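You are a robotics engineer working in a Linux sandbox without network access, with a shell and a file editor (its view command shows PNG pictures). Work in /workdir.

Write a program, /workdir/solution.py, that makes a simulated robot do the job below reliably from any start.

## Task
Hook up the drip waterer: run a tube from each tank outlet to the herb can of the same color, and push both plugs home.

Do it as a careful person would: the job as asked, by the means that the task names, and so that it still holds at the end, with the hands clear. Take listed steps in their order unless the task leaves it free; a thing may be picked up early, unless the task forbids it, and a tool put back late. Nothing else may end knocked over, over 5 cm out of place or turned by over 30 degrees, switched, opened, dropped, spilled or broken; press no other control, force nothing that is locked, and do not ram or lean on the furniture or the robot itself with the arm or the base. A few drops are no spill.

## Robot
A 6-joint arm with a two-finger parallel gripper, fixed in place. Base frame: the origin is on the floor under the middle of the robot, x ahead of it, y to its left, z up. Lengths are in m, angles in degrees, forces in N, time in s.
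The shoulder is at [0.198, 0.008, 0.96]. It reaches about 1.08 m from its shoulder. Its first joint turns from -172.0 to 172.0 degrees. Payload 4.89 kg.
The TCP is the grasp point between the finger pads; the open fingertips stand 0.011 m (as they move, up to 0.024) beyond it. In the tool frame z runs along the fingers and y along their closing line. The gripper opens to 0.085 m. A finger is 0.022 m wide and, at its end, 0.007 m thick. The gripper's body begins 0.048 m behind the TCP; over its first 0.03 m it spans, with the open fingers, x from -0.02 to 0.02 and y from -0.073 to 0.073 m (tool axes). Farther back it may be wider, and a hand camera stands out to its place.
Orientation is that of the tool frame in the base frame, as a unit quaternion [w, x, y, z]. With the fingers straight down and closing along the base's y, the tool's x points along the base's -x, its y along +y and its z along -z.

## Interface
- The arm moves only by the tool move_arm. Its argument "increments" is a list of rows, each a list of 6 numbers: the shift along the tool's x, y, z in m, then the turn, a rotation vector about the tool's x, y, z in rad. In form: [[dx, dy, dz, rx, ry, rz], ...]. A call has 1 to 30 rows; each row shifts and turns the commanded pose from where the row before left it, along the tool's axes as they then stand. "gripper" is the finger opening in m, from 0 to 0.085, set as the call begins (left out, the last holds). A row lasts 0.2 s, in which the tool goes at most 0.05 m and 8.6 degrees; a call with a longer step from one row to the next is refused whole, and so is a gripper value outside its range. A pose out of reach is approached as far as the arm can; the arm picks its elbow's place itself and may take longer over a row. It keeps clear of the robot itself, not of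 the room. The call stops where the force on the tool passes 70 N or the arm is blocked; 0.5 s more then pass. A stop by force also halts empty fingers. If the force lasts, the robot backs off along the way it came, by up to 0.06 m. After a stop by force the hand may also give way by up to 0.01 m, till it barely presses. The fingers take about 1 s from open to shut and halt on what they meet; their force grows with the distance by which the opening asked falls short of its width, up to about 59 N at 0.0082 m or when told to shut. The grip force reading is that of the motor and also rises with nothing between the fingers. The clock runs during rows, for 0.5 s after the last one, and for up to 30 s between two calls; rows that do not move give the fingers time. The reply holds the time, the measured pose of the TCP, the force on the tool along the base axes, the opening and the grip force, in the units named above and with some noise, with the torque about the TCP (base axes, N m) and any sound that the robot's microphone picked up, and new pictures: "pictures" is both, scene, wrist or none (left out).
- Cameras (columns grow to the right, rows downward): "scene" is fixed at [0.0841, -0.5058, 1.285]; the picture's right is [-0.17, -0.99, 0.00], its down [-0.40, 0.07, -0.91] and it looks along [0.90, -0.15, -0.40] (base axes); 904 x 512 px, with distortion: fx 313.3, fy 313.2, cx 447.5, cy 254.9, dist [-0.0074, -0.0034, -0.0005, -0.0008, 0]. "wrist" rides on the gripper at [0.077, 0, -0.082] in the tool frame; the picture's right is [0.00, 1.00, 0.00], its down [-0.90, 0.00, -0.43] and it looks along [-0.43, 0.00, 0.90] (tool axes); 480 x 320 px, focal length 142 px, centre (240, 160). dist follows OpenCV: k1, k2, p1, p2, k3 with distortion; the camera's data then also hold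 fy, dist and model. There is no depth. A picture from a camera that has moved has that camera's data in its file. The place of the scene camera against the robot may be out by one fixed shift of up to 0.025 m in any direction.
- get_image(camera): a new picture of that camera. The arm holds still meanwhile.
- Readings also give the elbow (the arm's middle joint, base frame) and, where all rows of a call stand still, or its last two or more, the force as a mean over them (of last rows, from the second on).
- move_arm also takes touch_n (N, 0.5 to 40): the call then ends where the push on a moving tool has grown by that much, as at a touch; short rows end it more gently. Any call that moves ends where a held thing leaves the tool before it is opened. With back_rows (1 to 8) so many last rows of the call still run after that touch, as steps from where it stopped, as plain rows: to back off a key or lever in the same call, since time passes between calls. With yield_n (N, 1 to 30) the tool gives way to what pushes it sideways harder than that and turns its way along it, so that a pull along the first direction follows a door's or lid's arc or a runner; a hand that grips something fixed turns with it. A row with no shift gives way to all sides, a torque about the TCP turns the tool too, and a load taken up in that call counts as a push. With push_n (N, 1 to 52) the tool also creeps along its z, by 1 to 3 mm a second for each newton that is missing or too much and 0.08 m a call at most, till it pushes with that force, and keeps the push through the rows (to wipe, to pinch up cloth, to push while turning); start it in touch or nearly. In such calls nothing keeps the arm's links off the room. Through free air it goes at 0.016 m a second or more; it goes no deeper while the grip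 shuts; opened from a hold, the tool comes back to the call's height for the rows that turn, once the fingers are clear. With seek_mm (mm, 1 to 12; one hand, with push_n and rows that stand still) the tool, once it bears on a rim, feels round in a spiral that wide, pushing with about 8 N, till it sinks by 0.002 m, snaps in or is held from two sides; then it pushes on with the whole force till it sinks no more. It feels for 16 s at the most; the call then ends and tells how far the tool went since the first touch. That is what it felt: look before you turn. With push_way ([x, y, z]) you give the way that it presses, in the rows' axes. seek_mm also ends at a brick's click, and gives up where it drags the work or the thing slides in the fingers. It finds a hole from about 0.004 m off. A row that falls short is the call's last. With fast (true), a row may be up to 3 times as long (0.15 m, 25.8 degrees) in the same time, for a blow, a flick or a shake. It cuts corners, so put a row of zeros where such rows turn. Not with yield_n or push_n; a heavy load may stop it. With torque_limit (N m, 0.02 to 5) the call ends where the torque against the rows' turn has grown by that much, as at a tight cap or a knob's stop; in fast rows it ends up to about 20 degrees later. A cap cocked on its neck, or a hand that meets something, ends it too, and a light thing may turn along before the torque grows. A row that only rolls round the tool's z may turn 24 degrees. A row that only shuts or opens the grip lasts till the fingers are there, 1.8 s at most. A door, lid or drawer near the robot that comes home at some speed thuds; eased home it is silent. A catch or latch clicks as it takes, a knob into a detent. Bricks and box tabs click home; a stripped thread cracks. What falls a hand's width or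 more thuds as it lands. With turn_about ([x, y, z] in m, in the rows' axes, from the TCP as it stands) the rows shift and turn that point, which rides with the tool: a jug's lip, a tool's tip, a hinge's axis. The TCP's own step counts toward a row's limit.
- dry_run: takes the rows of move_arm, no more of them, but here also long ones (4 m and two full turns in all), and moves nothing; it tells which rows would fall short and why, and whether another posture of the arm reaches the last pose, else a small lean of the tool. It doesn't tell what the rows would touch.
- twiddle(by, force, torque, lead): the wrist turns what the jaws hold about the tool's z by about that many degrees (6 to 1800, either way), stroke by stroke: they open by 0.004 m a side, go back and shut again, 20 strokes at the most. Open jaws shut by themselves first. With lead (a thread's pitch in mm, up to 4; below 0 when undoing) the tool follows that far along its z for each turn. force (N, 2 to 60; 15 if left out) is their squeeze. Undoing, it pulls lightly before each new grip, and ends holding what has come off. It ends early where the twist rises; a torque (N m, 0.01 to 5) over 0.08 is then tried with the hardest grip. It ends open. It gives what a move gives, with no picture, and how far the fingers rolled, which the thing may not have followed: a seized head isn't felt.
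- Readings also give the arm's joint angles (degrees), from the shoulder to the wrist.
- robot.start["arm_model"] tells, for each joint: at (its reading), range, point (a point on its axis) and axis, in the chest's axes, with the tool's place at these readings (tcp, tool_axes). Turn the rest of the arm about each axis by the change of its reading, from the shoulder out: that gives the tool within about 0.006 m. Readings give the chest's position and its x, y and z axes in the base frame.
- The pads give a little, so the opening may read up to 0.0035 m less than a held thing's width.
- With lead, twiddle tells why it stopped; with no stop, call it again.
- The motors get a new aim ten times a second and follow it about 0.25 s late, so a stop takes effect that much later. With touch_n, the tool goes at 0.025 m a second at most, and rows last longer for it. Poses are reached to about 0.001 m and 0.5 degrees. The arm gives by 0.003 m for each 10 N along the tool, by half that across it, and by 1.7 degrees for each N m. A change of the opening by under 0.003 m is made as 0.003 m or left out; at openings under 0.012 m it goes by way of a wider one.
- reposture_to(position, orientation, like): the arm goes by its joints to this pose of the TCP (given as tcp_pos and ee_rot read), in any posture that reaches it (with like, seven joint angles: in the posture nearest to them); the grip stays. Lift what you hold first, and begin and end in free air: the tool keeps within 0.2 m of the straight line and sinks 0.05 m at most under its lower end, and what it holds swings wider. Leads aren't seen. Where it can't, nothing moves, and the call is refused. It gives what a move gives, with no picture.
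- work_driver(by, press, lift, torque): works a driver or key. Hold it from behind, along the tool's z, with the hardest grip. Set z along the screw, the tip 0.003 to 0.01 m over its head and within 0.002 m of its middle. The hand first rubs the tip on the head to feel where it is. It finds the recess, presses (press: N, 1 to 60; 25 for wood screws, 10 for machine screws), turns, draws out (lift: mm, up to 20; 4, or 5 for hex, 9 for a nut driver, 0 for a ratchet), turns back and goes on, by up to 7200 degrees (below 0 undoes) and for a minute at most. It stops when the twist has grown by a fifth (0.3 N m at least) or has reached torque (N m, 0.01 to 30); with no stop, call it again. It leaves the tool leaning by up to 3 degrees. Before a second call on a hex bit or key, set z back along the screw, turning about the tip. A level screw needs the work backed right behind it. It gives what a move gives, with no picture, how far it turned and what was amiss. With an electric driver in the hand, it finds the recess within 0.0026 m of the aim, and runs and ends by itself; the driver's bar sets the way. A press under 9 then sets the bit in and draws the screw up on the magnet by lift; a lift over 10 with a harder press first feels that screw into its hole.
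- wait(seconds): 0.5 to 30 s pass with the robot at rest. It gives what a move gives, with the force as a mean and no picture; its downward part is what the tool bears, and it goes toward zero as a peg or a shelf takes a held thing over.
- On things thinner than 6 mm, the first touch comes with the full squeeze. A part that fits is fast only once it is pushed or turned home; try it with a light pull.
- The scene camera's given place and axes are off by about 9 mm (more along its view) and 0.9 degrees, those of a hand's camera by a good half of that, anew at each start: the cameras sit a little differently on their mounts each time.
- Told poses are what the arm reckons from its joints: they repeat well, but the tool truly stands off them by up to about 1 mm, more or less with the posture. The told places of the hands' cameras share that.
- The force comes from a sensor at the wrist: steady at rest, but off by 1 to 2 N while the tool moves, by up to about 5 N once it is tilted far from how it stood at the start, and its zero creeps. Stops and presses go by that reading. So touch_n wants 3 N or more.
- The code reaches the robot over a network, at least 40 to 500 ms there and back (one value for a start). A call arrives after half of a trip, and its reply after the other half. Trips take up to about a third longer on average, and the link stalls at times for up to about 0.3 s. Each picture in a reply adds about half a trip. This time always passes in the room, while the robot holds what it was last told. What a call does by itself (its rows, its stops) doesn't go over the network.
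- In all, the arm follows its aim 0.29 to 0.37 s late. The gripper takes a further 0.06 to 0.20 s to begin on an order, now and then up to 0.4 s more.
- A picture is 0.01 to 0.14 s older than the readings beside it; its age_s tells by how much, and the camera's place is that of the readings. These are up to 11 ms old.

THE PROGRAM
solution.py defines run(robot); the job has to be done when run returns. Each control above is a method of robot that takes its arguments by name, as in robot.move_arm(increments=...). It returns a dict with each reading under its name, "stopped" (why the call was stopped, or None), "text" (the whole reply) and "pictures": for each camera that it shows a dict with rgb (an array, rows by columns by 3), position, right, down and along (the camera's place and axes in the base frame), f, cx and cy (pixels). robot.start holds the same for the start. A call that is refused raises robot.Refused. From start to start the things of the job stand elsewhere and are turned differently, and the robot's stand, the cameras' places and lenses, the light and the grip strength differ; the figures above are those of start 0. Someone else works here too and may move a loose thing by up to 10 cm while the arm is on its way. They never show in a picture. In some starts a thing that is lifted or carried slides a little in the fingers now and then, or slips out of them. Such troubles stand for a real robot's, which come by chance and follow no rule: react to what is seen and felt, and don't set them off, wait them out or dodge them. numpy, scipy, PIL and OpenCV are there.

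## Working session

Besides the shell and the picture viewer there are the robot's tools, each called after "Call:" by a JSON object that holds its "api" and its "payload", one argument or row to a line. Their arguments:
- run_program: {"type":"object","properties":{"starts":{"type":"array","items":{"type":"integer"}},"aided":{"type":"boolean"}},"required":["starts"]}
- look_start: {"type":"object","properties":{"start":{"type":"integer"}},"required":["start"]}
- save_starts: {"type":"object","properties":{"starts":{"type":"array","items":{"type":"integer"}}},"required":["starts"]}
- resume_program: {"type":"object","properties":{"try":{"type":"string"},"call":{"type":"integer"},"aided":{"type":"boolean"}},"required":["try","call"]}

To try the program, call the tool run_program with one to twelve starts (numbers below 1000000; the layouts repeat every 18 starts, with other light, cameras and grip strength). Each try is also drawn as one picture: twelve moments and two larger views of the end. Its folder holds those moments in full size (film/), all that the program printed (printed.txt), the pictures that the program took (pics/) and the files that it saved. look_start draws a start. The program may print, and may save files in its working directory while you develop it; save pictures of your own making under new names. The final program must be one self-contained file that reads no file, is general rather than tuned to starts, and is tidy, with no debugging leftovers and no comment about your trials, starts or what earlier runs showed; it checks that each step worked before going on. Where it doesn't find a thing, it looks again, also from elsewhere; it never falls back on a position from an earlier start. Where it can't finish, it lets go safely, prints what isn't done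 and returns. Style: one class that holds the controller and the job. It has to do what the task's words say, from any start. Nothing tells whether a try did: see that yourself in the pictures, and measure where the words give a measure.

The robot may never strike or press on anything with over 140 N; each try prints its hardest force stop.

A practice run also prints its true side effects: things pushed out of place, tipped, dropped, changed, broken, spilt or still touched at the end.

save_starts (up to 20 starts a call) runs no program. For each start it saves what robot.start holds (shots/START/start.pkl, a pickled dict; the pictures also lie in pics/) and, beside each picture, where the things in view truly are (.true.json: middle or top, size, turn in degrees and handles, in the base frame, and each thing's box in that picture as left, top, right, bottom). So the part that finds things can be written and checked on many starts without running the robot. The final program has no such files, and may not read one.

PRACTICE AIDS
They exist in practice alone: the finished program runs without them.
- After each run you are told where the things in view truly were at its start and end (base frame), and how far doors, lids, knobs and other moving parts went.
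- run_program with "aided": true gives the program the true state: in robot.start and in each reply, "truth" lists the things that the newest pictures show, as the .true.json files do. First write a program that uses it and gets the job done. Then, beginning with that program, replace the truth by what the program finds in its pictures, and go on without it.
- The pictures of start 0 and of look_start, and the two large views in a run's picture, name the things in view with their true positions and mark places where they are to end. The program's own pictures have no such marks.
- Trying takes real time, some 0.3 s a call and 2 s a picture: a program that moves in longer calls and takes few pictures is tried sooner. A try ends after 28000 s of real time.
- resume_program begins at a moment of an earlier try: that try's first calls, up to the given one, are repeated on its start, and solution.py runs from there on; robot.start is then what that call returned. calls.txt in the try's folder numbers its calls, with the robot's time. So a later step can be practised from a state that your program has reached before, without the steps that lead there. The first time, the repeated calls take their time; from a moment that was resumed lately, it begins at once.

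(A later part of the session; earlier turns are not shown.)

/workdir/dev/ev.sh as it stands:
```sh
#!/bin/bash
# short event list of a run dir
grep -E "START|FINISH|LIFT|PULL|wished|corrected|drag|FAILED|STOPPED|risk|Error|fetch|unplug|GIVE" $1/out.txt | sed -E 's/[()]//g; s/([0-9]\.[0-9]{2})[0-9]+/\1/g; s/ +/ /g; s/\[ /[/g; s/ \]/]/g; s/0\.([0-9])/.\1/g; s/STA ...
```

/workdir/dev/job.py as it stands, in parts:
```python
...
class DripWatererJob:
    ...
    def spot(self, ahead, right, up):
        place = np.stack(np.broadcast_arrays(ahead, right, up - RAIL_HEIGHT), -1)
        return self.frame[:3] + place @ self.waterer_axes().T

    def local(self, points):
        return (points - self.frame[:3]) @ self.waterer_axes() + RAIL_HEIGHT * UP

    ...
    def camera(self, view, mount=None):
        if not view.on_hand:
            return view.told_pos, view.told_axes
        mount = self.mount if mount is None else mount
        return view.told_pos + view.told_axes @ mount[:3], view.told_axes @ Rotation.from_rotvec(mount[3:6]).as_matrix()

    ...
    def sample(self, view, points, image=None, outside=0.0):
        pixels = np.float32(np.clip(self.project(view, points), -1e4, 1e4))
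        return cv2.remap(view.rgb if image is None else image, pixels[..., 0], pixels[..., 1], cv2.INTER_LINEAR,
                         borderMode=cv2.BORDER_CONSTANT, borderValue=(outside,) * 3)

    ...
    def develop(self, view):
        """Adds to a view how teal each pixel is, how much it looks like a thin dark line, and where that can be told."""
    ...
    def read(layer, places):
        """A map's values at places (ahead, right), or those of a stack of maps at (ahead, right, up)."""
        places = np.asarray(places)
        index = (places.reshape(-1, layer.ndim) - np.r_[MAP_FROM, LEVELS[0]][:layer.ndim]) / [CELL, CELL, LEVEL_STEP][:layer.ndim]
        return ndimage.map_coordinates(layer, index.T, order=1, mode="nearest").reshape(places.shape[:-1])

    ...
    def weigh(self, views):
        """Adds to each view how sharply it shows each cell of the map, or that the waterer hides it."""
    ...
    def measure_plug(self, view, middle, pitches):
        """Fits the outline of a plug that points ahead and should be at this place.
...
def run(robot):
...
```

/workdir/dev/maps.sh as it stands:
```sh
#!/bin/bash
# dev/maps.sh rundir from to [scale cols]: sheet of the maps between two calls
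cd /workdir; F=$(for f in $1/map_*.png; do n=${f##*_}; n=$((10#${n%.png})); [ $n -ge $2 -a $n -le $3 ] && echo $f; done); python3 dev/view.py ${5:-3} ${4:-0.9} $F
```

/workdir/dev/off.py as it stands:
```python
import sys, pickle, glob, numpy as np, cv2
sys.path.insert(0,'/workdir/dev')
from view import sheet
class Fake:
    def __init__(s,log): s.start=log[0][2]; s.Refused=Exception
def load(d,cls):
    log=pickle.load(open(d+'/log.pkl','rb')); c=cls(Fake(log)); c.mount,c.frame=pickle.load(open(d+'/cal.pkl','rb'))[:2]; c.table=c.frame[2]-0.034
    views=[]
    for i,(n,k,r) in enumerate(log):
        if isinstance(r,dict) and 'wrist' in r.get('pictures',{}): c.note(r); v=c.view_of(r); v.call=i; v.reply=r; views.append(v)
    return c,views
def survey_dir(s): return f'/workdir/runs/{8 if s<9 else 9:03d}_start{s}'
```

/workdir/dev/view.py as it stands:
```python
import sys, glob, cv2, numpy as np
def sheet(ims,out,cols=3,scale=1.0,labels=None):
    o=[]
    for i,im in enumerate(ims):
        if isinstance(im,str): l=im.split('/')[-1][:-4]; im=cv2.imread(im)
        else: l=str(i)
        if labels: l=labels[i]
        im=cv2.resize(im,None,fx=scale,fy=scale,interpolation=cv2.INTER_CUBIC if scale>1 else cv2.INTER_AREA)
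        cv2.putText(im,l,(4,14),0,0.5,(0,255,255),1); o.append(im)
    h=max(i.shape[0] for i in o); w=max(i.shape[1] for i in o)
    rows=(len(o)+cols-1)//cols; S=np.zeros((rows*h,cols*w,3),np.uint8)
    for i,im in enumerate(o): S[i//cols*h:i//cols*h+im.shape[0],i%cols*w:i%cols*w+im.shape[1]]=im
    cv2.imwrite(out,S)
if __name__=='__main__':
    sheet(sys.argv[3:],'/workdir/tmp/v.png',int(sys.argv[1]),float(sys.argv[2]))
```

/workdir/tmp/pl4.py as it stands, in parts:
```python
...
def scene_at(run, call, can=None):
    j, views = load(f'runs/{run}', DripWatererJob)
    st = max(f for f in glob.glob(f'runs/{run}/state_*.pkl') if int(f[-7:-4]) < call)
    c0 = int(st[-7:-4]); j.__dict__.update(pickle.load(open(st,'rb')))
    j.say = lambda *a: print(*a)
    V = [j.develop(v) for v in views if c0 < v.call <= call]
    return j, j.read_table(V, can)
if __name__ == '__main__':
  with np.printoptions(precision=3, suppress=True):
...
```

View /workdir/runs/021_start4/film.png

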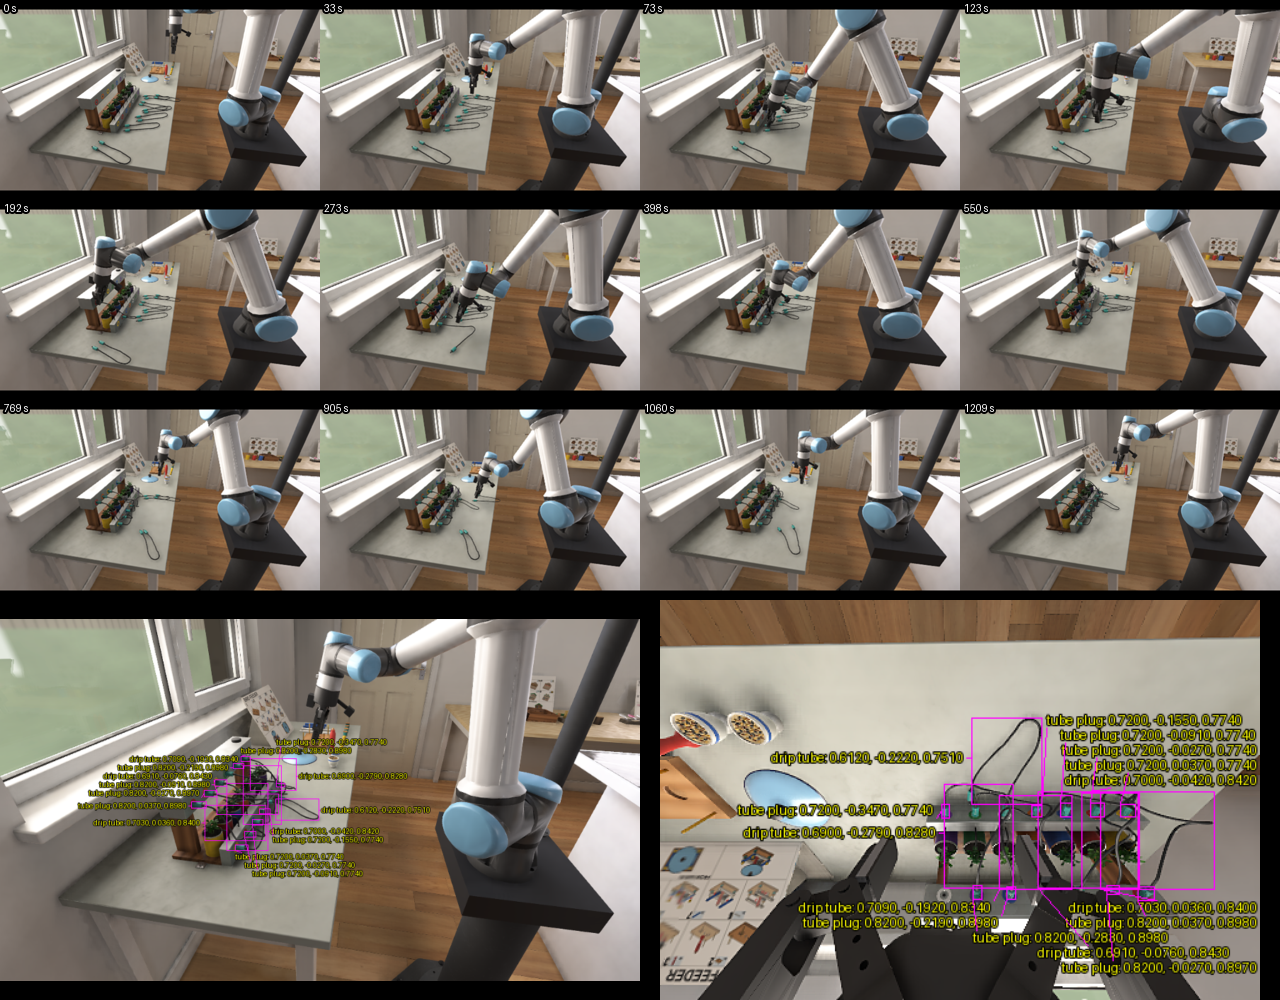

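```bash
cd /workdir && tail -n 22 runs/021_start4/out.txt | cut -c1-330; python3 - <<'E'
import pickle,numpy as np
log=pickle.load(open('runs/021_start4/log.pkl','rb'))
for i,(n,k,r) in enumerate(log):
    if r.get('stopped') and 'force' in r['stopped'] and '70' in r['text']: print(i, r['stopped'][:150], r['force'], r.get('heard'))
    if r.get('heard') and r.get('heard')!='snap': print(i,r['heard'])
E
```

```text
[374] look 2 costs [14.] doubt [0.] top [0.007] under []
[374] START 6 1.3908 under 0
[374] pick [-0.187 -0.156] 0.0075 [60. 18.  0.] 0.03 0.0
[378]  gap 0.0148 [-0.81 -0.02  0.19]
[381]  before 6 0.0148 0.8978 -2.0 1.6
[383]   seek  [-5.758 -0.521  1.389] [0.0024, -0.0004, 0.0016]
[383]   push 6.8902 -5.7582 [-6.89  -0.162 -0.01 ] None 0.0148
[384]   push 21.6051 -2.9582 [-21.605   4.265   5.06 ] None 0.0148
[385]   push 30.8373 -1.458 [-30.837   2.385   3.8  ] None 0.0148
[386]   push 34.8885 2.4423 [-34.889   1.33    2.27 ] snap 0.0148
[397] look 1 costs [33.] doubt [0.] top [0.035] under []
[397] FINISH 6 [-0.192  0.023] 0.002 under 0
[397] pick [-0.192  0.023] 0.0075 [-103.388   18.       0.   ] 0.03 0.0
[401]  gap 0.0148 [ 2.27 -0.71  1.2 ]
[404]  before 12 0.0148 0.9042 -8.0 3.6
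[404]  corrected [-0.001 -0.    -0.006] 26.0
[406]   seek  it sank and bears again, or is held from  [-7.697 -0.815  3.035] [0.0066, 0.0009, 0.0029]
[406]   push 6.9308 -7.697 [-6.931 -0.702  0.2  ] None 0.0148
[407]   push 18.1931 -5.7971 [-18.193  -2.689   1.25 ] None 0.0148
[408]   push 17.792 -1.9969 [-17.792  -1.78    1.24 ] snap 0.0148
[416] seats {0: [(0.87, (-3.4))], 1: [(0.88, (-1.4)), (0.92, (-0.7))], 2: [(0.39, (-5.5)), (0.89, (2.8)), (0.47, (-6.2))], 3: [(0.92, (-2.1)), (0.88, (-0.7))], 4: [(0.07, (-15.9)), (0.88, (2.1)), (0.09, (-17.3))], 5: [(0.95, (2.1)), (0.94, (1.4))], 6: [(0.93, (0.7))]}
[421] seats {7: [(0.87, (-2.4))], 8: [(0.84, (-3.6)), (0.92, (-3.0))], 9: [(0.76, (-5.4)), (0.77, (-3.6)), (0.86, (-2.4))], 10: [(0.93, (0.0)), (0.91, (-0.6))], 11: [(0.92, (1.2)), (0.88, (-0.6)), (0.85, (-3.0))], 12: [(0.89, (-1.8)), (0.87, (-1.8))], 13: [(0.2, (3.6))]}
304 stopped in row 4: the force on the tool passed its limit at 70 N (the readings are from after the stop); the commanded pose is now the measured one [-4.8, -0.3, 1.9] snap
305 pop
```

```bash
cd /workdir && grep -E "^\[(289|29[0-9]|30[0-9]|31[0-4])\]" runs/021_start4/out.txt | cut -c1-200; python3 - <<'E'
import pickle,numpy as np
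log=pickle.load(open('runs/021_start4/log.pkl','rb'))
for i in range(298,308):
    n,k,r=log[i]
    print(i, {a:(b if a!='increments' else (len(b), np.round(np.sum(b,0)[:3],4))) for a,b in k.items()}, r['tcp_pos'], r['force'], r.get('heard'), r['finger_gap'])
print(log[304][2]['text'][:900]); print(log[305][2]['text'][:700])
E
grep -h "push" runs/021_start*/out.txt | grep snap | awk '{print $3}' | sort -n | awk '{printf "%d ", $1}'
```

```text
[289] look 5 costs [31. 14. 18.] doubt [0. 0. 0.] top [0.034 0.007 0.007] under [((0.18), (0.08))]
[289] FINISH 4 [-0.125  0.197] 0.0016 under 0
[289] pick [-0.125  0.197] 0.0075 [44.348 18.     0.   ] 0.022 2.5094
[293]  gap 0.0148 [-0.34 -0.21  0.55]
[296]  before 13 0.0148 0.9287 -6.0 -0.4
[298]   seek  it sank and bears again, or is held from  [-2.467 -1.639  2.216] [0.0054, 0.0014, 0.0028]
[298]   push 5.7404 -2.4669 [-5.74  -0.333  0.74 ] None 0.0148
[299]   push 13.0321 -2.2668 [-13.032  -1.845   1.35 ] None 0.0148
[300]   push 25.6029 -1.6669 [-25.603  -2.511   2.29 ] None 0.0148
[301]   push 32.1126 -0.8666 [-32.113  -2.213  -0.37 ] None 0.0148
[302]   push 35.1517 3.2334 [-35.152  -1.45   -1.66 ] None 0.0148
[303]   push 46.5138 3.5335 [-46.514  -3.297  -1.66 ] None 0.0148
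[304]   push 46.2724 7.3335 [-46.272  -2.077  -1.58 ] snap 0.0148
[314] look 4 costs [14. 19.] doubt [0. 0.] top [0.007 0.007] under []
[314] START 5 1.2307 under 0
[314] pick [-0.14   0.136] 0.0075 [-12.  18.   0.] 0.03 0.0
298 {'increments': (10, array([0., 0., 0.])), 'pictures': 'none', 'push_n': 10, 'push_way': [-0.9500242517009778, -0.0034364848985086057, 0.31215719077339776], 'seek_mm': 6} [0.8035, -0.3465, 0.9196] [-0.5, -0.9, -1.1] None 0.0148
299 {'increments': (4, array([-0.0039,  0.0001,  0.001 ])), 'pictures': 'none'} [0.8037, -0.3466, 0.9198] [-13.2, 1.6, 0.6] None 0.0148
300 {'increments': (4, array([-0.0039,  0.0004,  0.0009])), 'pictures': 'none'} [0.8043, -0.3465, 0.9202] [-25.4, 2.2, 1.7] None 0.0148
301 {'increments': (4, array([-0.004 ,  0.0005,  0.0007])), 'pictures': 'none'} [0.8051, -0.3468, 0.9191] [-31.8, 1.9, -0.8] None 0.0148
302 {'increments': (4, array([-0.0038,  0.0005,  0.0011])), 'pictures': 'none'} [0.8092, -0.3468, 0.9178] [-33.2, 0.5, -2.9] None 0.0148
303 {'increments': (4, array([-0.0038,  0.0003,  0.0014])), 'pictures': 'none'} [0.8095, -0.3469, 0.9179] [-46.0, 2.9, -2.4] None 0.0148
304 {'increments': (4, array([-0.0038,  0.0007,  0.0014])), 'pictures': 'none'} [0.8133, -0.3469, 0.9168] [-4.8, -0.3, 1.9] snap 0.0148
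305 {'increments': (4, array([ 0.0137, -0.    , -0.0036])), 'pictures': 'none'} [0.8002, -0.3465, 0.9157] [0.3, 0.0, -0.5] pop 0.0148
306 {'increments': (4, array([0., 0., 0.])), 'pictures': 'none', 'gripper': 0.025} [0.8001, -0.3464, 0.9156] [0.5, -0.5, -0.4] None 0.0252
307 {'increments': (3, array([-0.024 ,  0.0024, -0.034 ])), 'pictures': 'none'} [0.8112, -0.3447, 0.9515] [-5.7, 0.3, -7.1] None 0.0252
clock: 876.3
tcp_pos: [0.8133, -0.3469, 0.9168]
ee_rot: [0.129, 0.002, 0.992, 0.002]
force: [-4.8, -0.3, 1.9]
mean force: [-46.02, 1.88, -2.25]
moment: [0.1, -0.1, 0.13]
finger_gap: 0.0148
grasp_force: 79.9
joint angles: [-36.7, 44.2, 0.0, 65.8, 121.8, 81.1, -35.5]
elbow: [0.3019, -0.171, 1.2647]
joints allow a turn about the tool's z of: [210.0, -140.0]
chest position: [0.0, -0.0001, 0.96]
chest axes: [[1.0, 0.0002, 0.0002], [-0.0002, 1.0, 0.0], [-0.0002, 0.0, 1.0]]
heard: snap
stops so far: 1, the hardest at 70 N
stopped in row 4: the force on the tool passed its limit at 70 N (the readings are from after the stop); the commanded pose is now the measured one
clock: 878.0
tcp_pos: [0.8002, -0.3465, 0.9157]
ee_rot: [0.127, 0.003, 0.992, 0.001]
force: [0.3, 0.0, -0.5]
moment: [0.02, 0.05, 0.01]
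finger_gap: 0.0148
grasp_force: 80.0
joint angles: [-37.2, 42.6, 0.0, 68.8, 123.1, 81.1, -35.9]
elbow: [0.293, -0.1681, 1.273]
joints allow a turn about the tool's z of: [210.0, -140.0]
chest position: [0.0001, -0.0002, 0.96]
chest axes: [[1.0, 0.0, 0.0], [0.0, 1.0, 0.0], [0.0, 0.0, 1.0]]
heard: pop
stops so far: 1, the hardest at 70 N
14 14 17 17 17 18 18 18 19 19 20 20 21 21 23 23 23 23 24 24 24 25 25 26 26 26 26 26 27 27 27 27 27 28 28 28 28 28 28 28 28 29 29 29 29 30 30 30 30 30 30 30 31 31 31 32 33 34 34 34 34 34 35 36 36 36 37 37 37 38 38 38 38 39 39 40 42 43 45 46 46 53 
```

```bash
cd /workdir && show(){ awk -v a=$2 -v b=$3 '{n=substr($1,2,length($1)-2)+0; if(n>=a&&n<=b) print}' runs/021_start$1/out.txt | cut -c1-150; echo; }; show 12 69 106; show 14 83 121; show 17 46 85
```

```text
[69] look 12 costs [ 8. 11. 10. 10. 17. 19.] doubt [0. 0. 0. 0. 0. 0.] top [0.007 0.006 0.007 0.007 0.014 0.013] under [((0.09), (0.14)), ((0.09), (0.
[69] START 5 7.9539 under 1
[69] pick [-0.033 -0.035] 0.0075 [42. 24.  0.] 0.022 0.9005
[73]  gap 0.0148 [-0.83  0.56  0.86]
[76]  before 5 0.0148 0.9187 0.0 1.2
[78]   seek  [-7.637  2.24   2.289] [0.0026, 0.0005, 0.002]
[78]   push 6.838 -7.6373 [-6.838  0.328  0.11 ] None 0.0148
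[79]   push 23.7016 -5.587 [-23.702 -10.97   -4.59 ] None 0.0148
[80]   push 34.1454 -5.3041 [-34.145 -11.196  -2.05 ] None 0.0148
[81]   push 43.2538 -4.2432 [-43.254 -10.029   1.47 ] None 0.0148
[82]   push 51.1735 -2.8288 [-51.173  -9.879  -0.7  ] None 0.0148
[85]  before 5 0.0148 0.9174 -4.0 -0.8
[87]   seek  it sank and bears again, or is held from  [-6.505  0.403  4.489] [0.0035, 0.0026, 0.0054]
[87]   push 7.3259 -6.5047 [-7.326  0.377  1.12 ] None 0.0148
[88]   push 18.8378 -5.5854 [-18.838   0.609   2.65 ] None 0.0148
[89]   push 27.1951 -4.0298 [-27.195  -0.302   1.78 ] None 0.0148
[90]   push 37.6238 -3.747 [-37.624  -1.914   3.33 ] None 0.0148
[91]   push 49.2761 -3.3935 [-49.276  -3.167   2.43 ] None 0.0148
[94]  before 5 0.0148 0.9093 -6.0 -0.4
[96]   seek  [-6.929  1.109  4.889] [0.0034, 0.0018, 0.0053]
[96]   push 7.1628 -6.9294 [-7.163 -0.21   0.4  ] None 0.0148
[97]   push 23.0739 -4.5962 [-23.074  -8.699   3.09 ] None 0.0148
[98]   push 34.4594 -4.2426 [-34.459  -7.081   2.91 ] None 0.0148
[99]   push 45.4064 -3.9597 [-45.406  -5.788   3.83 ] None 0.0148
[100]   push 50.2934 -1.7674 [-50.293  -4.469   1.42 ] None 0.0148
[102] FAILED to plug in 5
[106] STOPPED [-0.033 -0.036  0.019  0.733  0.419  0.   ] [-0.7  0.5  0.1] stopped in row 4: the force on the tool changed by as much a

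[83] look 12 costs [16. 12. 13. 11. 12. 13.] doubt [0.  0.3 0.3 0.  0.  0. ] top [0.007 0.008 0.009 0.006 0.007 0.007] under [((-0.05), (-0.09)), ((-0
[83] START 6 0.1623 under 0
[83] pick [-0.177  0.152] 0.0075 [-84.  18.   0.] 0.03 0.0
[87]  gap 0.0148 [ 0.02  0.51 -0.25]
[90]  before 6 0.0148 0.8927 -2.0 -1.2
[92]   seek  [-5.226  1.462 -2.046] [-0.0001, -0.0023, -0.002]
[92]   push 7.0689 -5.2264 [-7.069  0.477  0.07 ] None 0.0148
[93]   push 25.1274 -4.4259 [-25.127   5.379  12.76 ] None 0.0148
[94]   push 30.0832 -1.9262 [-30.083   2.921   9.59 ] None 0.0148
[95]   push 41.1728 -1.5262 [-41.173   3.107  10.21 ] None 0.0148
[96]   push 47.5269 0.274 [-47.527   1.372   6.31 ] None 0.0148
[97]   push 47.3881 3.274 [-47.388   0.881   2.46 ] None 0.0148
[98]   push 49.1389 6.3743 [-49.139   0.506   1.31 ] None 0.0148
[101]  before 6 0.0148 0.9416 6.0 -3.2
[101]  corrected [0.002 0.    0.004] 12.0
[103]   seek  it sank and bears again, or is held from  [ 1.134  1.639 -4.238] [-0.0017, -0.0038, -0.0034]
[103]   push 6.48 1.1341 [-6.48   0.015  1.7  ] None 0.0148
[104]   push 10.8062 1.3339 [-10.806   1.645   2.87 ] None 0.0148
[105]   push 17.5068 3.5339 [-17.507   1.381   1.8  ] None 0.0148
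[106]   push 29.6165 3.8339 [-29.617   1.51    4.43 ] None 0.0148
[107]   push 35.6291 4.7341 [-35.629   0.444   2.91 ] None 0.0148
[108]   push 47.7761 5.2341 [-47.776   1.722   3.86 ] None 0.0148
[109]   push 57.5684 5.4346 [-57.568   0.745   5.86 ] None 0.0148
[112]  before 6 0.0148 0.949 -4.0 -5.6
[112]  corrected [0.001 0.    0.006] 12.0
[114]   seek  it sank and bears again, or is held from  [ 1.162  1.439 -4.691] [-0.0017, -0.0038, -0.0047]
[114]   push 7.1199 1.1623 [-7.12   0.047  0.78 ] None 0.0148
[115]   push 13.8099 1.4621 [-13.81    0.062   3.25 ] None 0.0148
[116]   push 21.6385 2.1621 [-21.639   0.651   2.64 ] None 0.0148
[117]   push 29.3614 3.7623 [-29.361  -0.561   3.91 ] None 0.0148
[118]   push 38.9102 3.9621 [-38.91   -0.028   4.26 ] None 0.0148
[119]   push 48.2585 4.7616 [-48.258   0.703   4.18 ] None 0.0148
[121] FAILED to plug in 6

[46] look 13 costs [24. 11. 13. 16. 12. 18. 13.] doubt [0.  0.  0.  0.  0.  0.1 0.1] top [0.033 0.007 0.006 0.007 0.007 0.009 0.007] under [((0.01), (
[46] FINISH 5 [-0.087  0.236] 0.0005 under 0
[46] pick [-0.087  0.236] 0.0075 [48. 18.  0.] 0.03 0.0
[50]  gap 0.0148 [ 0.08 -0.51 -0.17]
[53]  before 10 0.0148 0.9216 -2.0 1.2
[55]   seek  [-7.061  1.529 -2.022] [0.0006, -0.0026, -0.002]
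[55]   push 7.3315 -7.0607 [-7.332 -0.657  0.14 ] None 0.0148
[56]   push 24.075 -5.434 [-24.075 -16.499  -1.41 ] None 0.0148
[57]   push 34.5984 -4.0908 [-34.598 -15.627   0.95 ] None 0.0148
[58]   push 42.8594 -2.5342 [-42.859 -14.511   2.24 ] None 0.0148
[59]   push 47.756 -0.2009 [-47.756 -12.681   0.21 ] None 0.0148
[60]   push 43.8921 4.1131 [-43.892 -10.489  -2.09 ] None 0.0148
[61]   push 56.7097 4.3962 [-56.71   -7.868  -0.18 ] None 0.0148
[64]  before 10 0.0148 0.9493 4.0 0.8
[66]   seek  it sank and bears again, or is held from  [-2.32  -0.088 -3.022] [0.003, -0.0026, -0.0026]
[66]   push 6.9791 -2.3201 [-6.979 -0.034  0.98 ] None 0.0148
[67]   push 12.9843 -2.1081 [-12.984   0.966   1.97 ] None 0.0148
[68]   push 18.1305 0.2961 [-18.131   0.151   3.3  ] None 0.0148
[69]   push 25.4683 2.276 [-25.468  -0.924   2.09 ] None 0.0148
[70]   push 33.1927 4.4679 [-33.193   0.561   2.69 ] None 0.0148
[71]   push 42.7383 4.6799 [-42.738   0.402   1.21 ] None 0.0148
[72]   push 54.9977 5.0333 [-54.998  -0.638   2.72 ] None 0.0148
[75]  before 10 0.0148 0.9501 6.0 -0.4
[77]   seek  it sank and bears again, or is held from  [-2.249 -0.3   -3.222] [0.0035, -0.0022, -0.003]
[77]   push 6.717 -2.249 [-6.717 -0.295 -0.2  ] None 0.0148
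[78]   push 13.0129 -2.037 [-13.013   1.15    1.67 ] None 0.0148
[79]   push 17.1905 0.3669 [-17.19    0.357   2.71 ] None 0.0148
[80]   push 26.2116 2.1348 [-26.212  -0.465   3.31 ] None 0.0148
[81]   push 32.8333 4.6804 [-32.833   1.262   2.39 ] None 0.0148
[82]   push 42.7325 4.8924 [-42.732   1.06    3.12 ] None 0.0148
[83]   push 54.9847 5.2458 [-54.985   0.012   2.45 ] None 0.0148
[85] FAILED to plug in 10
```

```bash
cd /workdir && python3 - <<'E'
import pickle,numpy as np,glob,collections
for s,c in ((12,78),(14,92),(17,55),(17,66),(4,383)):
    log=pickle.load(open(f'runs/021_start{s}/log.pkl','rb'))
    r=log[c][2]; print(s,c, round(r['clock']-log[c-1][2]['clock'],1), [l for l in r['text'].split('\n') if not l.startswith(('chest','elbow','joint','ee_rot','tcp','finger','grasp','stops','clock'))])
rows=[]
for f in sorted(glob.glob('runs/021_start*/log.pkl')+glob.glob('runs/016_start*/log.pkl')):
    log=pickle.load(open(f,'rb'))
    for i,(n,k,r) in enumerate(log):
        if 'seek_mm' in k:
            j=i+1; snap='snap' in str(r.get('heard'))
            while not snap and j<len(log) and len(log[j][1].get('increments',[]))==4 and 'gripper' not in log[j][1]:
                snap='snap' in str(log[j][2].get('heard')); j+=1
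            rows.append((str(r['stopped'])[:45], round(r['clock']-log[i-1][2]['clock'],1), snap, np.round(np.linalg.norm(r['force']),1)))
c=collections.defaultdict(list)
for a,t,s,f in rows: c[a,s].append(t)
for k,v in c.items(): print(k,len(v),np.percentile(v,[0,25,50,75,100]))
E
```

```text
12 78 17.9 ['force: [-12.6, 2.8, -7.4]', 'mean force: [-5.14, -5.08, 0.92]', 'moment: [-0.28, 0.32, 0.21]', 'the tool went since the first touch: [0.0026, 0.0005, 0.002]']
14 92 17.9 ['force: [-4.5, 9.2, 9.6]', 'mean force: [-1.45, 7.8, -1.3]', 'moment: [-0.17, -0.07, -0.09]', 'the tool went since the first touch: [-0.0001, -0.0023, -0.002]']
17 55 18.1 ['force: [6.1, 15.9, -3.1]', 'mean force: [-4.95, 5.45, -0.35]', 'moment: [0.44, -0.06, 0.51]', 'the tool went since the first touch: [0.0006, -0.0026, -0.002]']
17 66 13.8 ['force: [-1.6, -0.8, -0.3]', 'mean force: [-5.67, 4.72, 0.34]', 'moment: [0.01, 0.0, 0.01]', 'the tool went since the first touch: [0.003, -0.0026, -0.0026]', 'stopped in row 10: it sank and bears again, or is held from two sides; the commanded pose is now the measured one']
4 383 18.1 ['force: [-8.6, -5.7, 2.1]', 'mean force: [-7.23, 0.18, -0.9]', 'moment: [-0.04, 0.15, -0.18]', 'the tool went since the first touch: [0.0024, -0.0004, 0.0016]']
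('stopped in row 10: it sank and bears again, o', True) 128 [ 2.9    8.375 10.2   12.    17.3  ]
('None', True) 63 [17.4 17.9 18.1 18.2 18.8]
('None', False) 10 [17.6  17.9  18.05 18.2  18.7 ]
('stopped in row 10: it sank and bears again, o', False) 12 [ 3.8   10.775 11.8   14.    15.4  ]
```

```bash
cd /workdir && python3 - <<'E'
import re,glob,numpy as np
for f in sorted(glob.glob('runs/021_start*/out.txt')+glob.glob('runs/016_start*/out.txt')):
    out=[];cur=None
    for l in open(f):
        if 'seek' in l: cur=dict(sank='sank' in l,p=[]); out.append(cur)
        m=re.search(r'push (\S+) (\S+) \[\s*(\S+)\s+(\S+)\s+(\S+)\s*\] (\S+)',l)
        if m: cur['p'].append([float(x) for x in m.groups()[:5]]+[m.group(6)=='snap'])
    s=''
    for c in out:
        p=np.array(c['p'],float); pre=p[:-1] if len(p)>1 else p
        s+=f" {'s' if c['sank'] else 't'}{pre[:,0].max():.0f}/{np.hypot(pre[:,3],pre[:,4]).max():.0f}@{p[-1,1]:.0f}{'' if p[-1,5] else '!'}"
    print(f[5:16],s)
E
```

```text
016_start0/  s18/3@1 s22/3@3 s24/4@1 s16/2@3 s19/3@4 s29/3@2 t41/5@4 t26/8@1 s22/3@2 s27/5@2 t24/9@2 s34/4@4 s44/5@4
016_start1/  s25/4@1 s30/2@2 s28/4@2 t45/7@-2! t30/10@5 s17/4@1 t21/6@1 s30/4@1 s30/3@3 s27/4@4 s18/4@2 t24/5@3 t37/3@4 s41/4@4 s18/3@0
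016_start10  s18/4@1 t28/7@3 t32/7@3 s46/4@3! t27/7@5 t36/20@4 s24/3@3 t48/5@7! s44/5@7! s44/5@7! t38/10@4 t38/6@4 s37/5@2 s45/4@2 t40/10@3 s37/5@5 t24/16@2 t37/11@2
016_start12  s19/5@1 t44/18@5 t37/4@4 t29/2@1 t44/5@2 s23/4@3 s25/5@3 s20/3@0 s18/4@2 s28/4@4 t45/11@5
016_start14  s22/5@2 s26/5@0 s38/5@3 t39/13@2 t23/8@1 t34/4@1 s20/4@2 s32/5@4 t43/15@2 s19/4@1 s40/5@0! s29/3@1 s25/5@2
016_start17  t23/3@2 t28/8@1 s23/5@1 s30/5@2 s27/3@3 t29/3@2 s25/4@0
016_start2/  s27/3@2 s21/4@2 s19/3@2 s24/3@4 s18/3@4 s31/3@1 s24/5@1 t41/5@3 s25/5@3 t37/10@1 s18/5@1 s35/4@3 s18/5@2 s21/3@1
016_start4/  t34/5@0 t25/6@0 s24/4@1 s18/3@-0 t41/14@-1! s29/6@2 s26/3@2 t42/13@2! t27/4@5 s43/2@5 s26/3@2 s39/3@5 t22/7@1 s13/3@2 s28/3@-1
016_start7/  s42/4@6 s27/4@0 s28/5@1 s20/4@3 s22/4@2 s26/3@1 t47/4@6! s46/4@6! t43/12@5! s41/5@3 s44/6@1 s17/4@0 t31/12@1 s37/4@3
021_start0/  s27/4@2 t20/4@3 t22/13@2 s25/2@4 s26/3@2 s23/3@2 s39/5@6 t16/10@3 s46/3@7 t33/6@2 s26/4@2 t22/8@1
021_start12  s28/3@1 s28/3@1 t43/12@-3! s38/4@-3! t45/9@-2! s28/3@2 s35/3@1 s26/4@2 t7/1@-0 t36/6@0 s42/4@3 s18/4@-1 s19/2@-1 s41/4@5 t25/10@2 s26/4@2 t30/11@1
021_start14  s25/6@1 s19/2@-1 t48/14@6! s48/5@5! s39/4@5! t38/6@3 s29/4@1 t31/4@2 s26/3@5 t20/12@2 s26/6@2 s37/6@2 t7/1@0 t21/4@3 s17/4@2 t20/1@-1 t27/9@2
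021_start17  t34/15@2 t48/17@4! s43/3@5! s43/3@5! t44/11@3 s26/4@1 s18/5@0 s38/5@5 s23/3@-2 t29/8@-0 t23/1@1 s40/6@2 s25/3@-1 s18/2@4 s31/3@0 s18/4@-0 t39/6@-0
021_start4/  s38/4@4 s40/3@1 s36/5@2 s27/3@1 t38/8@3 s36/3@5 t33/12@4 s24/3@3 s25/3@1 s47/4@7 s25/3@2 s13/1@2 t31/7@2 s18/3@-2
021_start7/  s26/4@3 s47/5@6! s21/4@5 s19/5@0 t24/6@4 t45/6@4 s29/3@3 s47/6@4! s32/3@5 t30/3@3 s17/3@1 s28/6@2 s28/4@2 t28/7@-0 s46/6@3 s39/5@1
```

```bash
cd /workdir
sed -i 's|s/0\\.(\[0-9\])/.\\1/g|s/([^0-9])0\\.([0-9])/\\1.\\2/g|' dev/ev.sh && cat dev/ev.sh | tail -1 | cut -c100-330; dev/maps.sh runs/021_start0 231 535 0.62 4
```

```text
$1/out.txt | sed -E 's/[()]//g; s/([0-9]\.[0-9]{2})[0-9]+/\1/g; s/ +/ /g; s/\[ /[/g; s/ \]/]/g; s/([^0-9])0\.([0-9])/\1.\2/g; s/START/S/; s/FINISH/F/; s/ under 0//' | cut -c1-${2:-70} | head -${3:-40} | awk '{printf "%s | ", $0} EN
```

View /workdir/tmp/v.png

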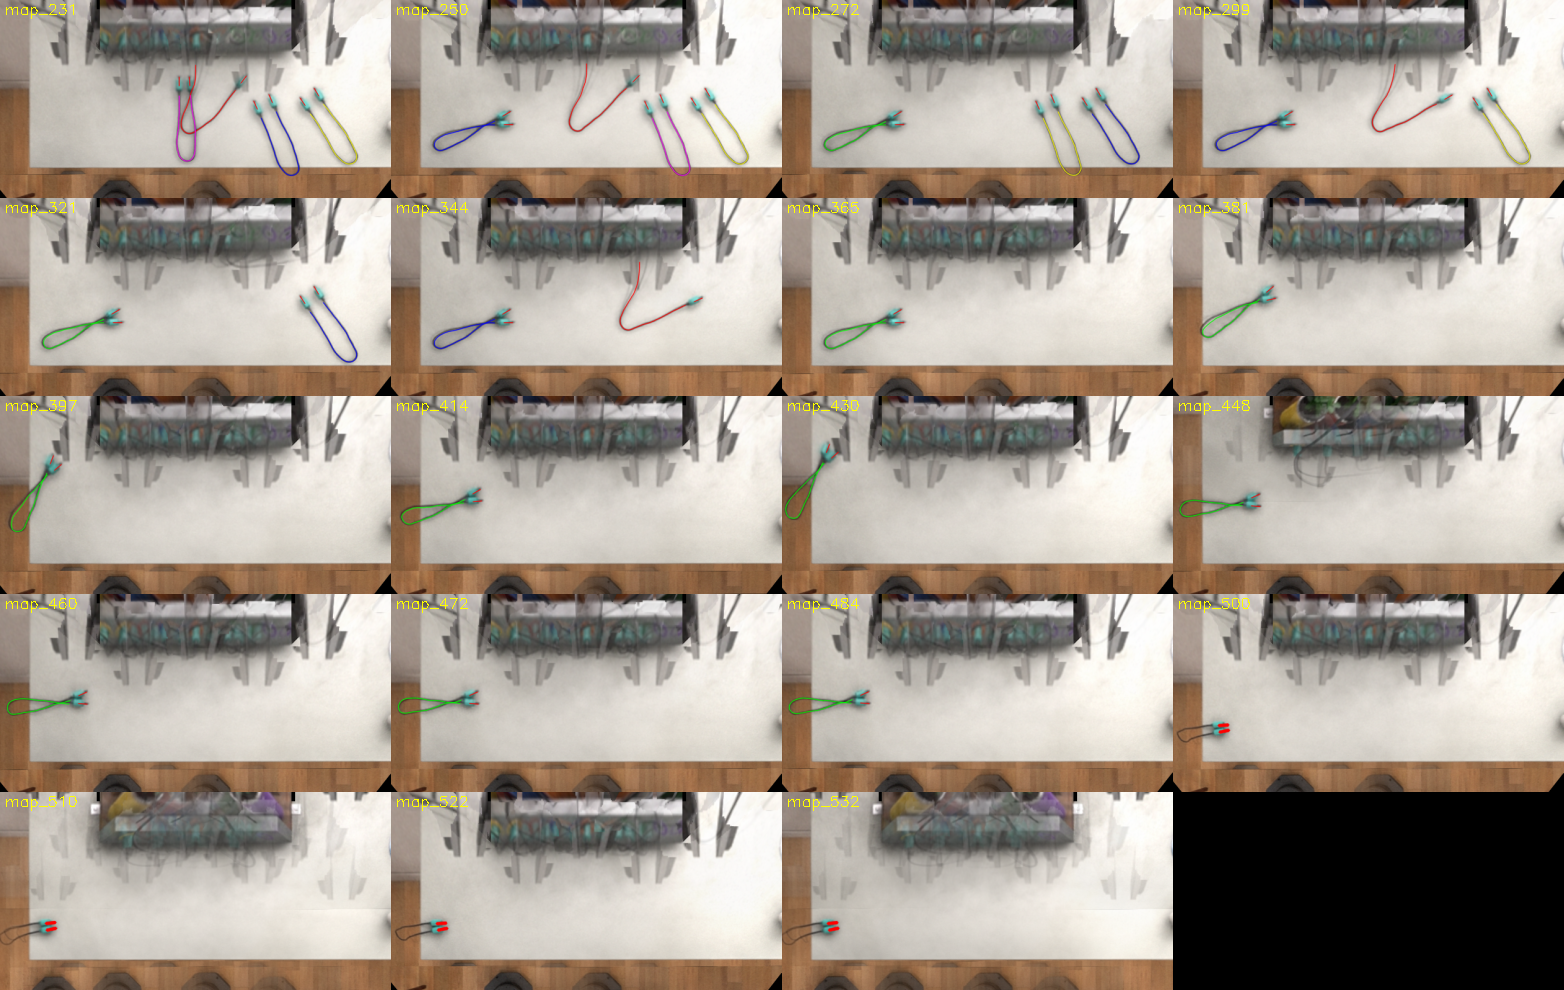

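```bash
cd /workdir && grep -hE "^\[(365|381|397|414|430|484)\] (hold|drag)|^\[(369|385|401|418|434|488)\]" runs/021_start0/out.txt | cut -c1-130; grep -hE "^\[(358|362)\]" runs/021_start4/out.txt | cut -c1-130;  grep -hE "^\[(469|473)\]" runs/021_start12/out.txt | cut -c1-130; cat > tmp/zoom.py <<'E'
import sys; sys.path.insert(0,'dev'); sys.path.insert(0,'tmp')
from pl4 import *
def crop(run, call, a, r, half=0.11, can=None):
    j, views = load(f'runs/{run}', DripWatererJob)
    st = max(f for f in glob.glob(f'runs/{run}/state_*.pkl') if int(f[-7:-4]) < call); c0=int(st[-7:-4])
    V=[j.develop(v) for v in views if c0 < v.call <= call]; j.weigh(V)
    v=max(V,key=lambda v: float(j.read(v.sharp,np.array([a,r]))))
    A,R=np.meshgrid(np.arange(a+half,a-half,-0.0006),np.arange(r-half,r+half,0.0006),indexing='ij')
    im=np.uint8(j.sample(v,j.spot(A,R,0.005)))[...,::-1].copy(); cv2.putText(im,f'{run[4:]}@{call}',(3,14),0,.5,(0,0,255),1); return im
if __name__=='__main__':
    ims=[crop(x.split(',')[0],int(x.split(',')[1]),float(x.split(',')[2]),float(x.split(',')[3])) for x in sys.argv[1:]]
    ims=[i[:366,:366] for i in ims]
    while len(ims)%4: ims.append(ims[0]*0)
    cv2.imwrite('tmp/v.png',np.vstack([np.hstack(ims[i:i+4]) for i in range(0,len(ims),4)]))
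E
python3 tmp/zoom.py 021_start0,365,-.2,-.27 021_start0,381,-.17,-.3 021_start4,358,-.18,-.26 021_start4,374,-.18,-.24 021_start12,469,-.17,0.02 021_start12,485,-.17,0.0 021_start14,318,-.17,0.2 021_start7,193,-.16,-.28
```

```text
[365] drag [-0.18 -0.2 ] 90.0 [0. 0.] -28.0 0.7684
[365] hold [-0.193 -0.301  0.014  1.294  0.     0.   ] 0.106 3.1294 0.018
[369]  gap 0.0031
[381] drag [-0.125 -0.246] 77.9897 [0. 0.] -38.0 0.7959
[381] hold [-0.153 -0.336  0.014  1.098  0.     0.   ] 0.098 2.7898 0.018
[385]  gap 0.0031
[397] drag [-0.058 -0.341] 50.0621 [0. 0.] 28.0 0.5864
[397] hold [-0.082 -0.37   0.007  0.703  0.     0.   ] 0.042 3.8719 0.018
[414] drag [-0.134 -0.275] 84.1025 [0. 0.] -38.0 0.7959
[414] hold [-0.141 -0.328  0.007  1.462  0.     0.   ] 0.058 4.2291 0.018
[418]  gap 0.0039
[430] drag [-0.028 -0.354] 49.5386 [0. 0.] 38.0 0.7959
[430] hold [-0.051 -0.38   0.009  0.699  0.     0.   ] 0.038 4.1884 0.018
[484] drag [-0.123 -0.283] 66.0 [-0.008 -0.059] 28.0 4.2438
[484] hold [-0.157 -0.379  0.007  1.336  0.     0.   ] 0.106 3.1552 0.018
[488]  gap 0.0036
[358] look 2 costs [14.] doubt [0.] top [0.007] under []
[358] wished [-0.155 -0.201] 1.5725 6.5275 best [-0.155 -0.201] 8.1001
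[358] drag [-0.155 -0.201] 42.0 [0.014 0.027] 12.0 0.7716
[358] hold [-0.181 -0.224  0.008  0.844  0.     0.   ] 0.038 0.7563 0.018
[362]  gap 0.0024
[469] look 2 costs [10.] doubt [0.] top [0.008] under []
[469] wished [-0.178 -0.049] 3.3467 6.9816 best [-0.178 -0.049] 10.3283
[469] drag [-0.178 -0.049] -66.0 [ 0.009 -0.029] -12.0 2.5575
[469] hold [-0.2   -0.     0.007 -1.146  0.     0.   ] 0.058 1.1818 0.018
[473]  gap 0.0032
```

View /workdir/tmp/v.png

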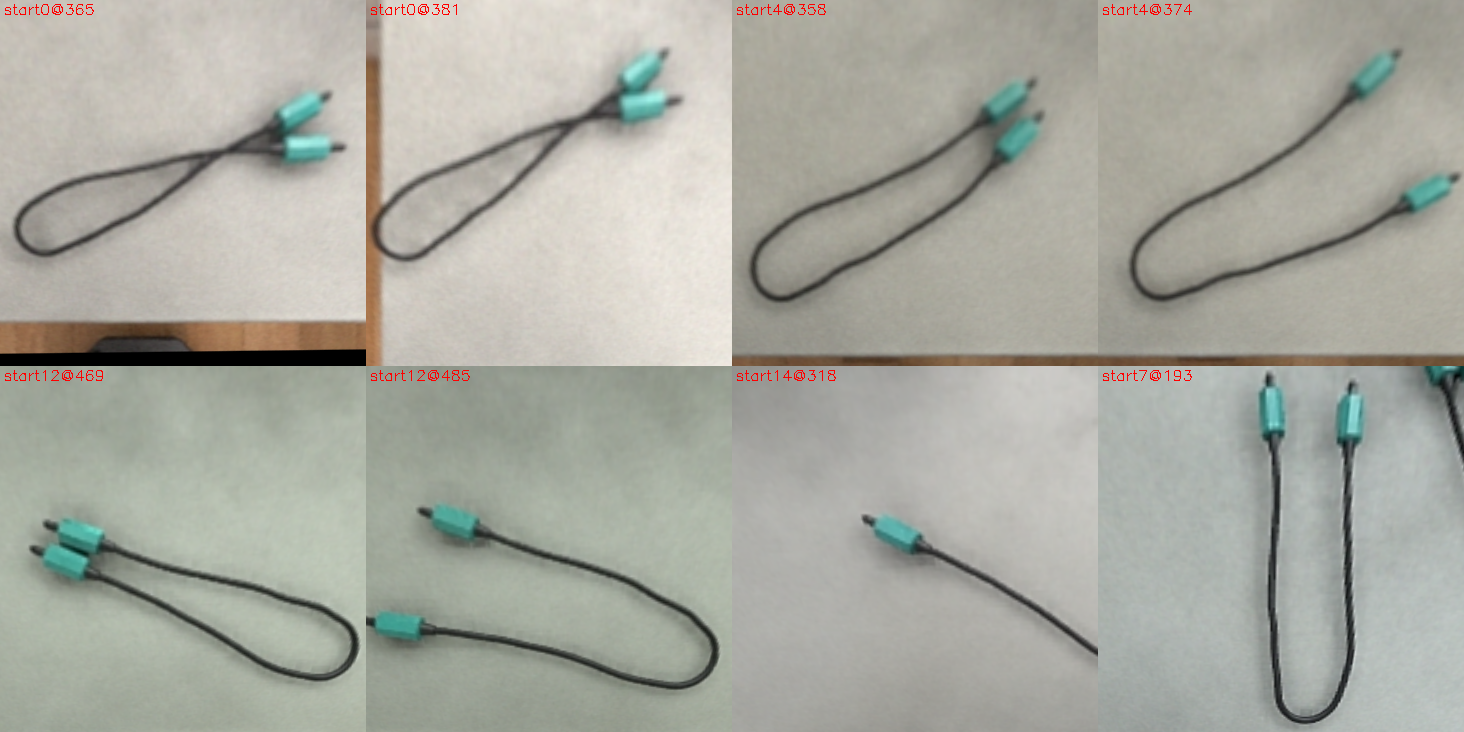

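```bash
cd /workdir && python3 - <<'E'
import pickle,glob,collections
c=collections.Counter()
for f in sorted(glob.glob('runs/*/log.pkl')):
    try: log=pickle.load(open(f,'rb'))
    except Exception as e: continue
    for i,(n,k,r) in enumerate(log):
        if isinstance(r,dict) and r.get('heard'):
            c[r['heard']]+=1
            if r['heard']!='snap': print(f[5:-8],i,r['heard'],r['tcp_pos'],r['force'],r['finger_gap'])
print(c)
E
du -sh runs; df -h /workdir | tail -1
```

```text
010_start11 145 thud [0.5752, -0.2452, 0.9082] [-0.1, -0.2, 0.5] 0.0851
011_start12 162 pop [0.6092, 0.0521, 0.766] [-0.2, 0.5, 0.5] 0.0036
011_start15 171 thud [0.575, -0.4448, 0.9086] [0.3, 0.5, -0.8] 0.0851
011_start2 249 thud [0.5328, -0.2002, 0.9176] [0.6, -0.4, 0.2] 0.0
015_start1 246 pop [0.3221, -0.409, 0.9087] [-1.5, 0.7, 0.1] 0.0253
015_start12 54 thud [0.2182, 0.4205, 0.907] [-0.4, 0.9, -0.1] 0.0184
015_start12 301 pop [0.4789, 0.4653, 0.7925] [-0.2, 0.6, 0.0] 0.0148
015_start12 356 pop [0.479, 0.4645, 0.7925] [-0.8, 0.5, 0.5] 0.0148
015_start12 411 pop [0.4797, 0.4649, 0.7927] [0.0, 1.1, 0.0] 0.0148
015_start12 467 pop [0.4789, 0.4659, 0.7925] [-0.8, 1.1, 0.0] 0.0148
015_start12 522 pop [0.4785, 0.4655, 0.7929] [-0.8, 0.7, 0.4] 0.0148
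015_start14 223 thud, thud, thud [0.5731, -0.5109, 0.9921] [0.3, 0.5, -0.8] 0.0021
015_start14 247 thud, thud [0.5415, -0.5128, 0.9962] [-0.2, -0.5, -1.4] 0.0029
019_start14 26 thud, thud [0.47, -0.5252, 1.0026] [0.8, 1.3, 1.8] 0.0031
019_start7 43 thud [0.5895, -0.3366, 1.0026] [1.1, -0.6, -0.4] 0.0036
021_start14 282 thud [0.3971, -0.4601, 1.0208] [1.5, 1.2, 1.3] 0.0029
021_start4 305 pop [0.8002, -0.3465, 0.9157] [0.3, 0.0, -0.5] 0.0148
Counter({'snap': 422, 'pop': 8, 'thud': 6, 'thud, thud': 2, 'thud, thud, thud': 1})
5.7G	runs
/dev/vda        252G  8.9G   73G  11% /
```

```bash
cd /workdir && cat > tmp/seat.py <<'E'
import sys; sys.path.insert(0,'dev')
from off import *; from job import *
ims=[]
for s in (4,7,12,14,17):
    j,views=load(f'runs/021_start{s}',DripWatererJob)
    V=views[-4:]; out=[]
    for k in range(14):
        seat=j.seat(k); res=[]
        v=min(V,key=lambda v: abs(j.local(j.camera(v)[0])[1]-seat[1]))
        f=j.measure_plug(v,seat,[0.0]); out.append(f"{f.score:.2f}/{f.offset/f.way[0]*1e3:+.1f}")
        A,R=np.meshgrid(np.arange(.03,-.035,-.0006),np.arange(-.03,.03,.0006),indexing='ij')
        ims.append(np.uint8(j.sample(v,j.spot(seat[0]+A,seat[1]+R,seat[2])))[:108,:100,::-1])
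    print(s,' '.join(out))
cv2.imwrite('tmp/v.png',np.vstack([np.hstack(ims[i:i+14]) for i in range(0,len(ims),14)]))
E
python3 tmp/seat.py
```

```text
4 0.80/-2.1 0.85/-1.2 0.89/+0.4 0.76/-0.4 0.88/+0.0 0.88/+0.4 0.87/-0.4 0.87/-2.4 0.84/-3.6 0.77/-3.6 0.91/-0.6 0.88/-0.6 0.87/-1.8 0.20/+3.6
7 0.83/-1.2 0.85/-0.8 0.89/+0.8 0.74/-1.2 0.78/+0.4 0.78/+0.4 0.83/+0.4 0.87/-1.8 0.85/-1.8 0.80/-1.8 0.94/-0.6 0.89/-1.2 0.89/+0.0 0.90/+0.0
12 0.83/-1.6 0.87/-0.8 0.77/+0.0 0.83/-1.6 0.83/-0.8 0.74/+0.4 0.87/+0.4 0.86/-1.8 0.84/-2.4 0.81/-1.8 0.92/+0.0 0.89/-0.6 0.92/-1.2 0.89/+0.0
14 0.80/-2.1 0.84/-1.6 0.91/+0.8 0.83/-0.8 0.90/-1.6 0.89/+1.2 0.89/+0.0 0.86/-2.3 0.84/-2.3 0.78/-1.7 0.95/-1.2 0.87/+0.0 0.86/-1.7 0.91/-0.6
17 0.67/-0.8 0.86/+0.0 0.89/+0.4 0.84/-1.2 0.88/-0.4 0.88/+0.0 0.88/-0.4 0.87/-2.4 0.86/-1.8 0.75/-2.9 0.92/+0.0 0.86/+0.0 0.87/-1.8 0.89/-0.6
```

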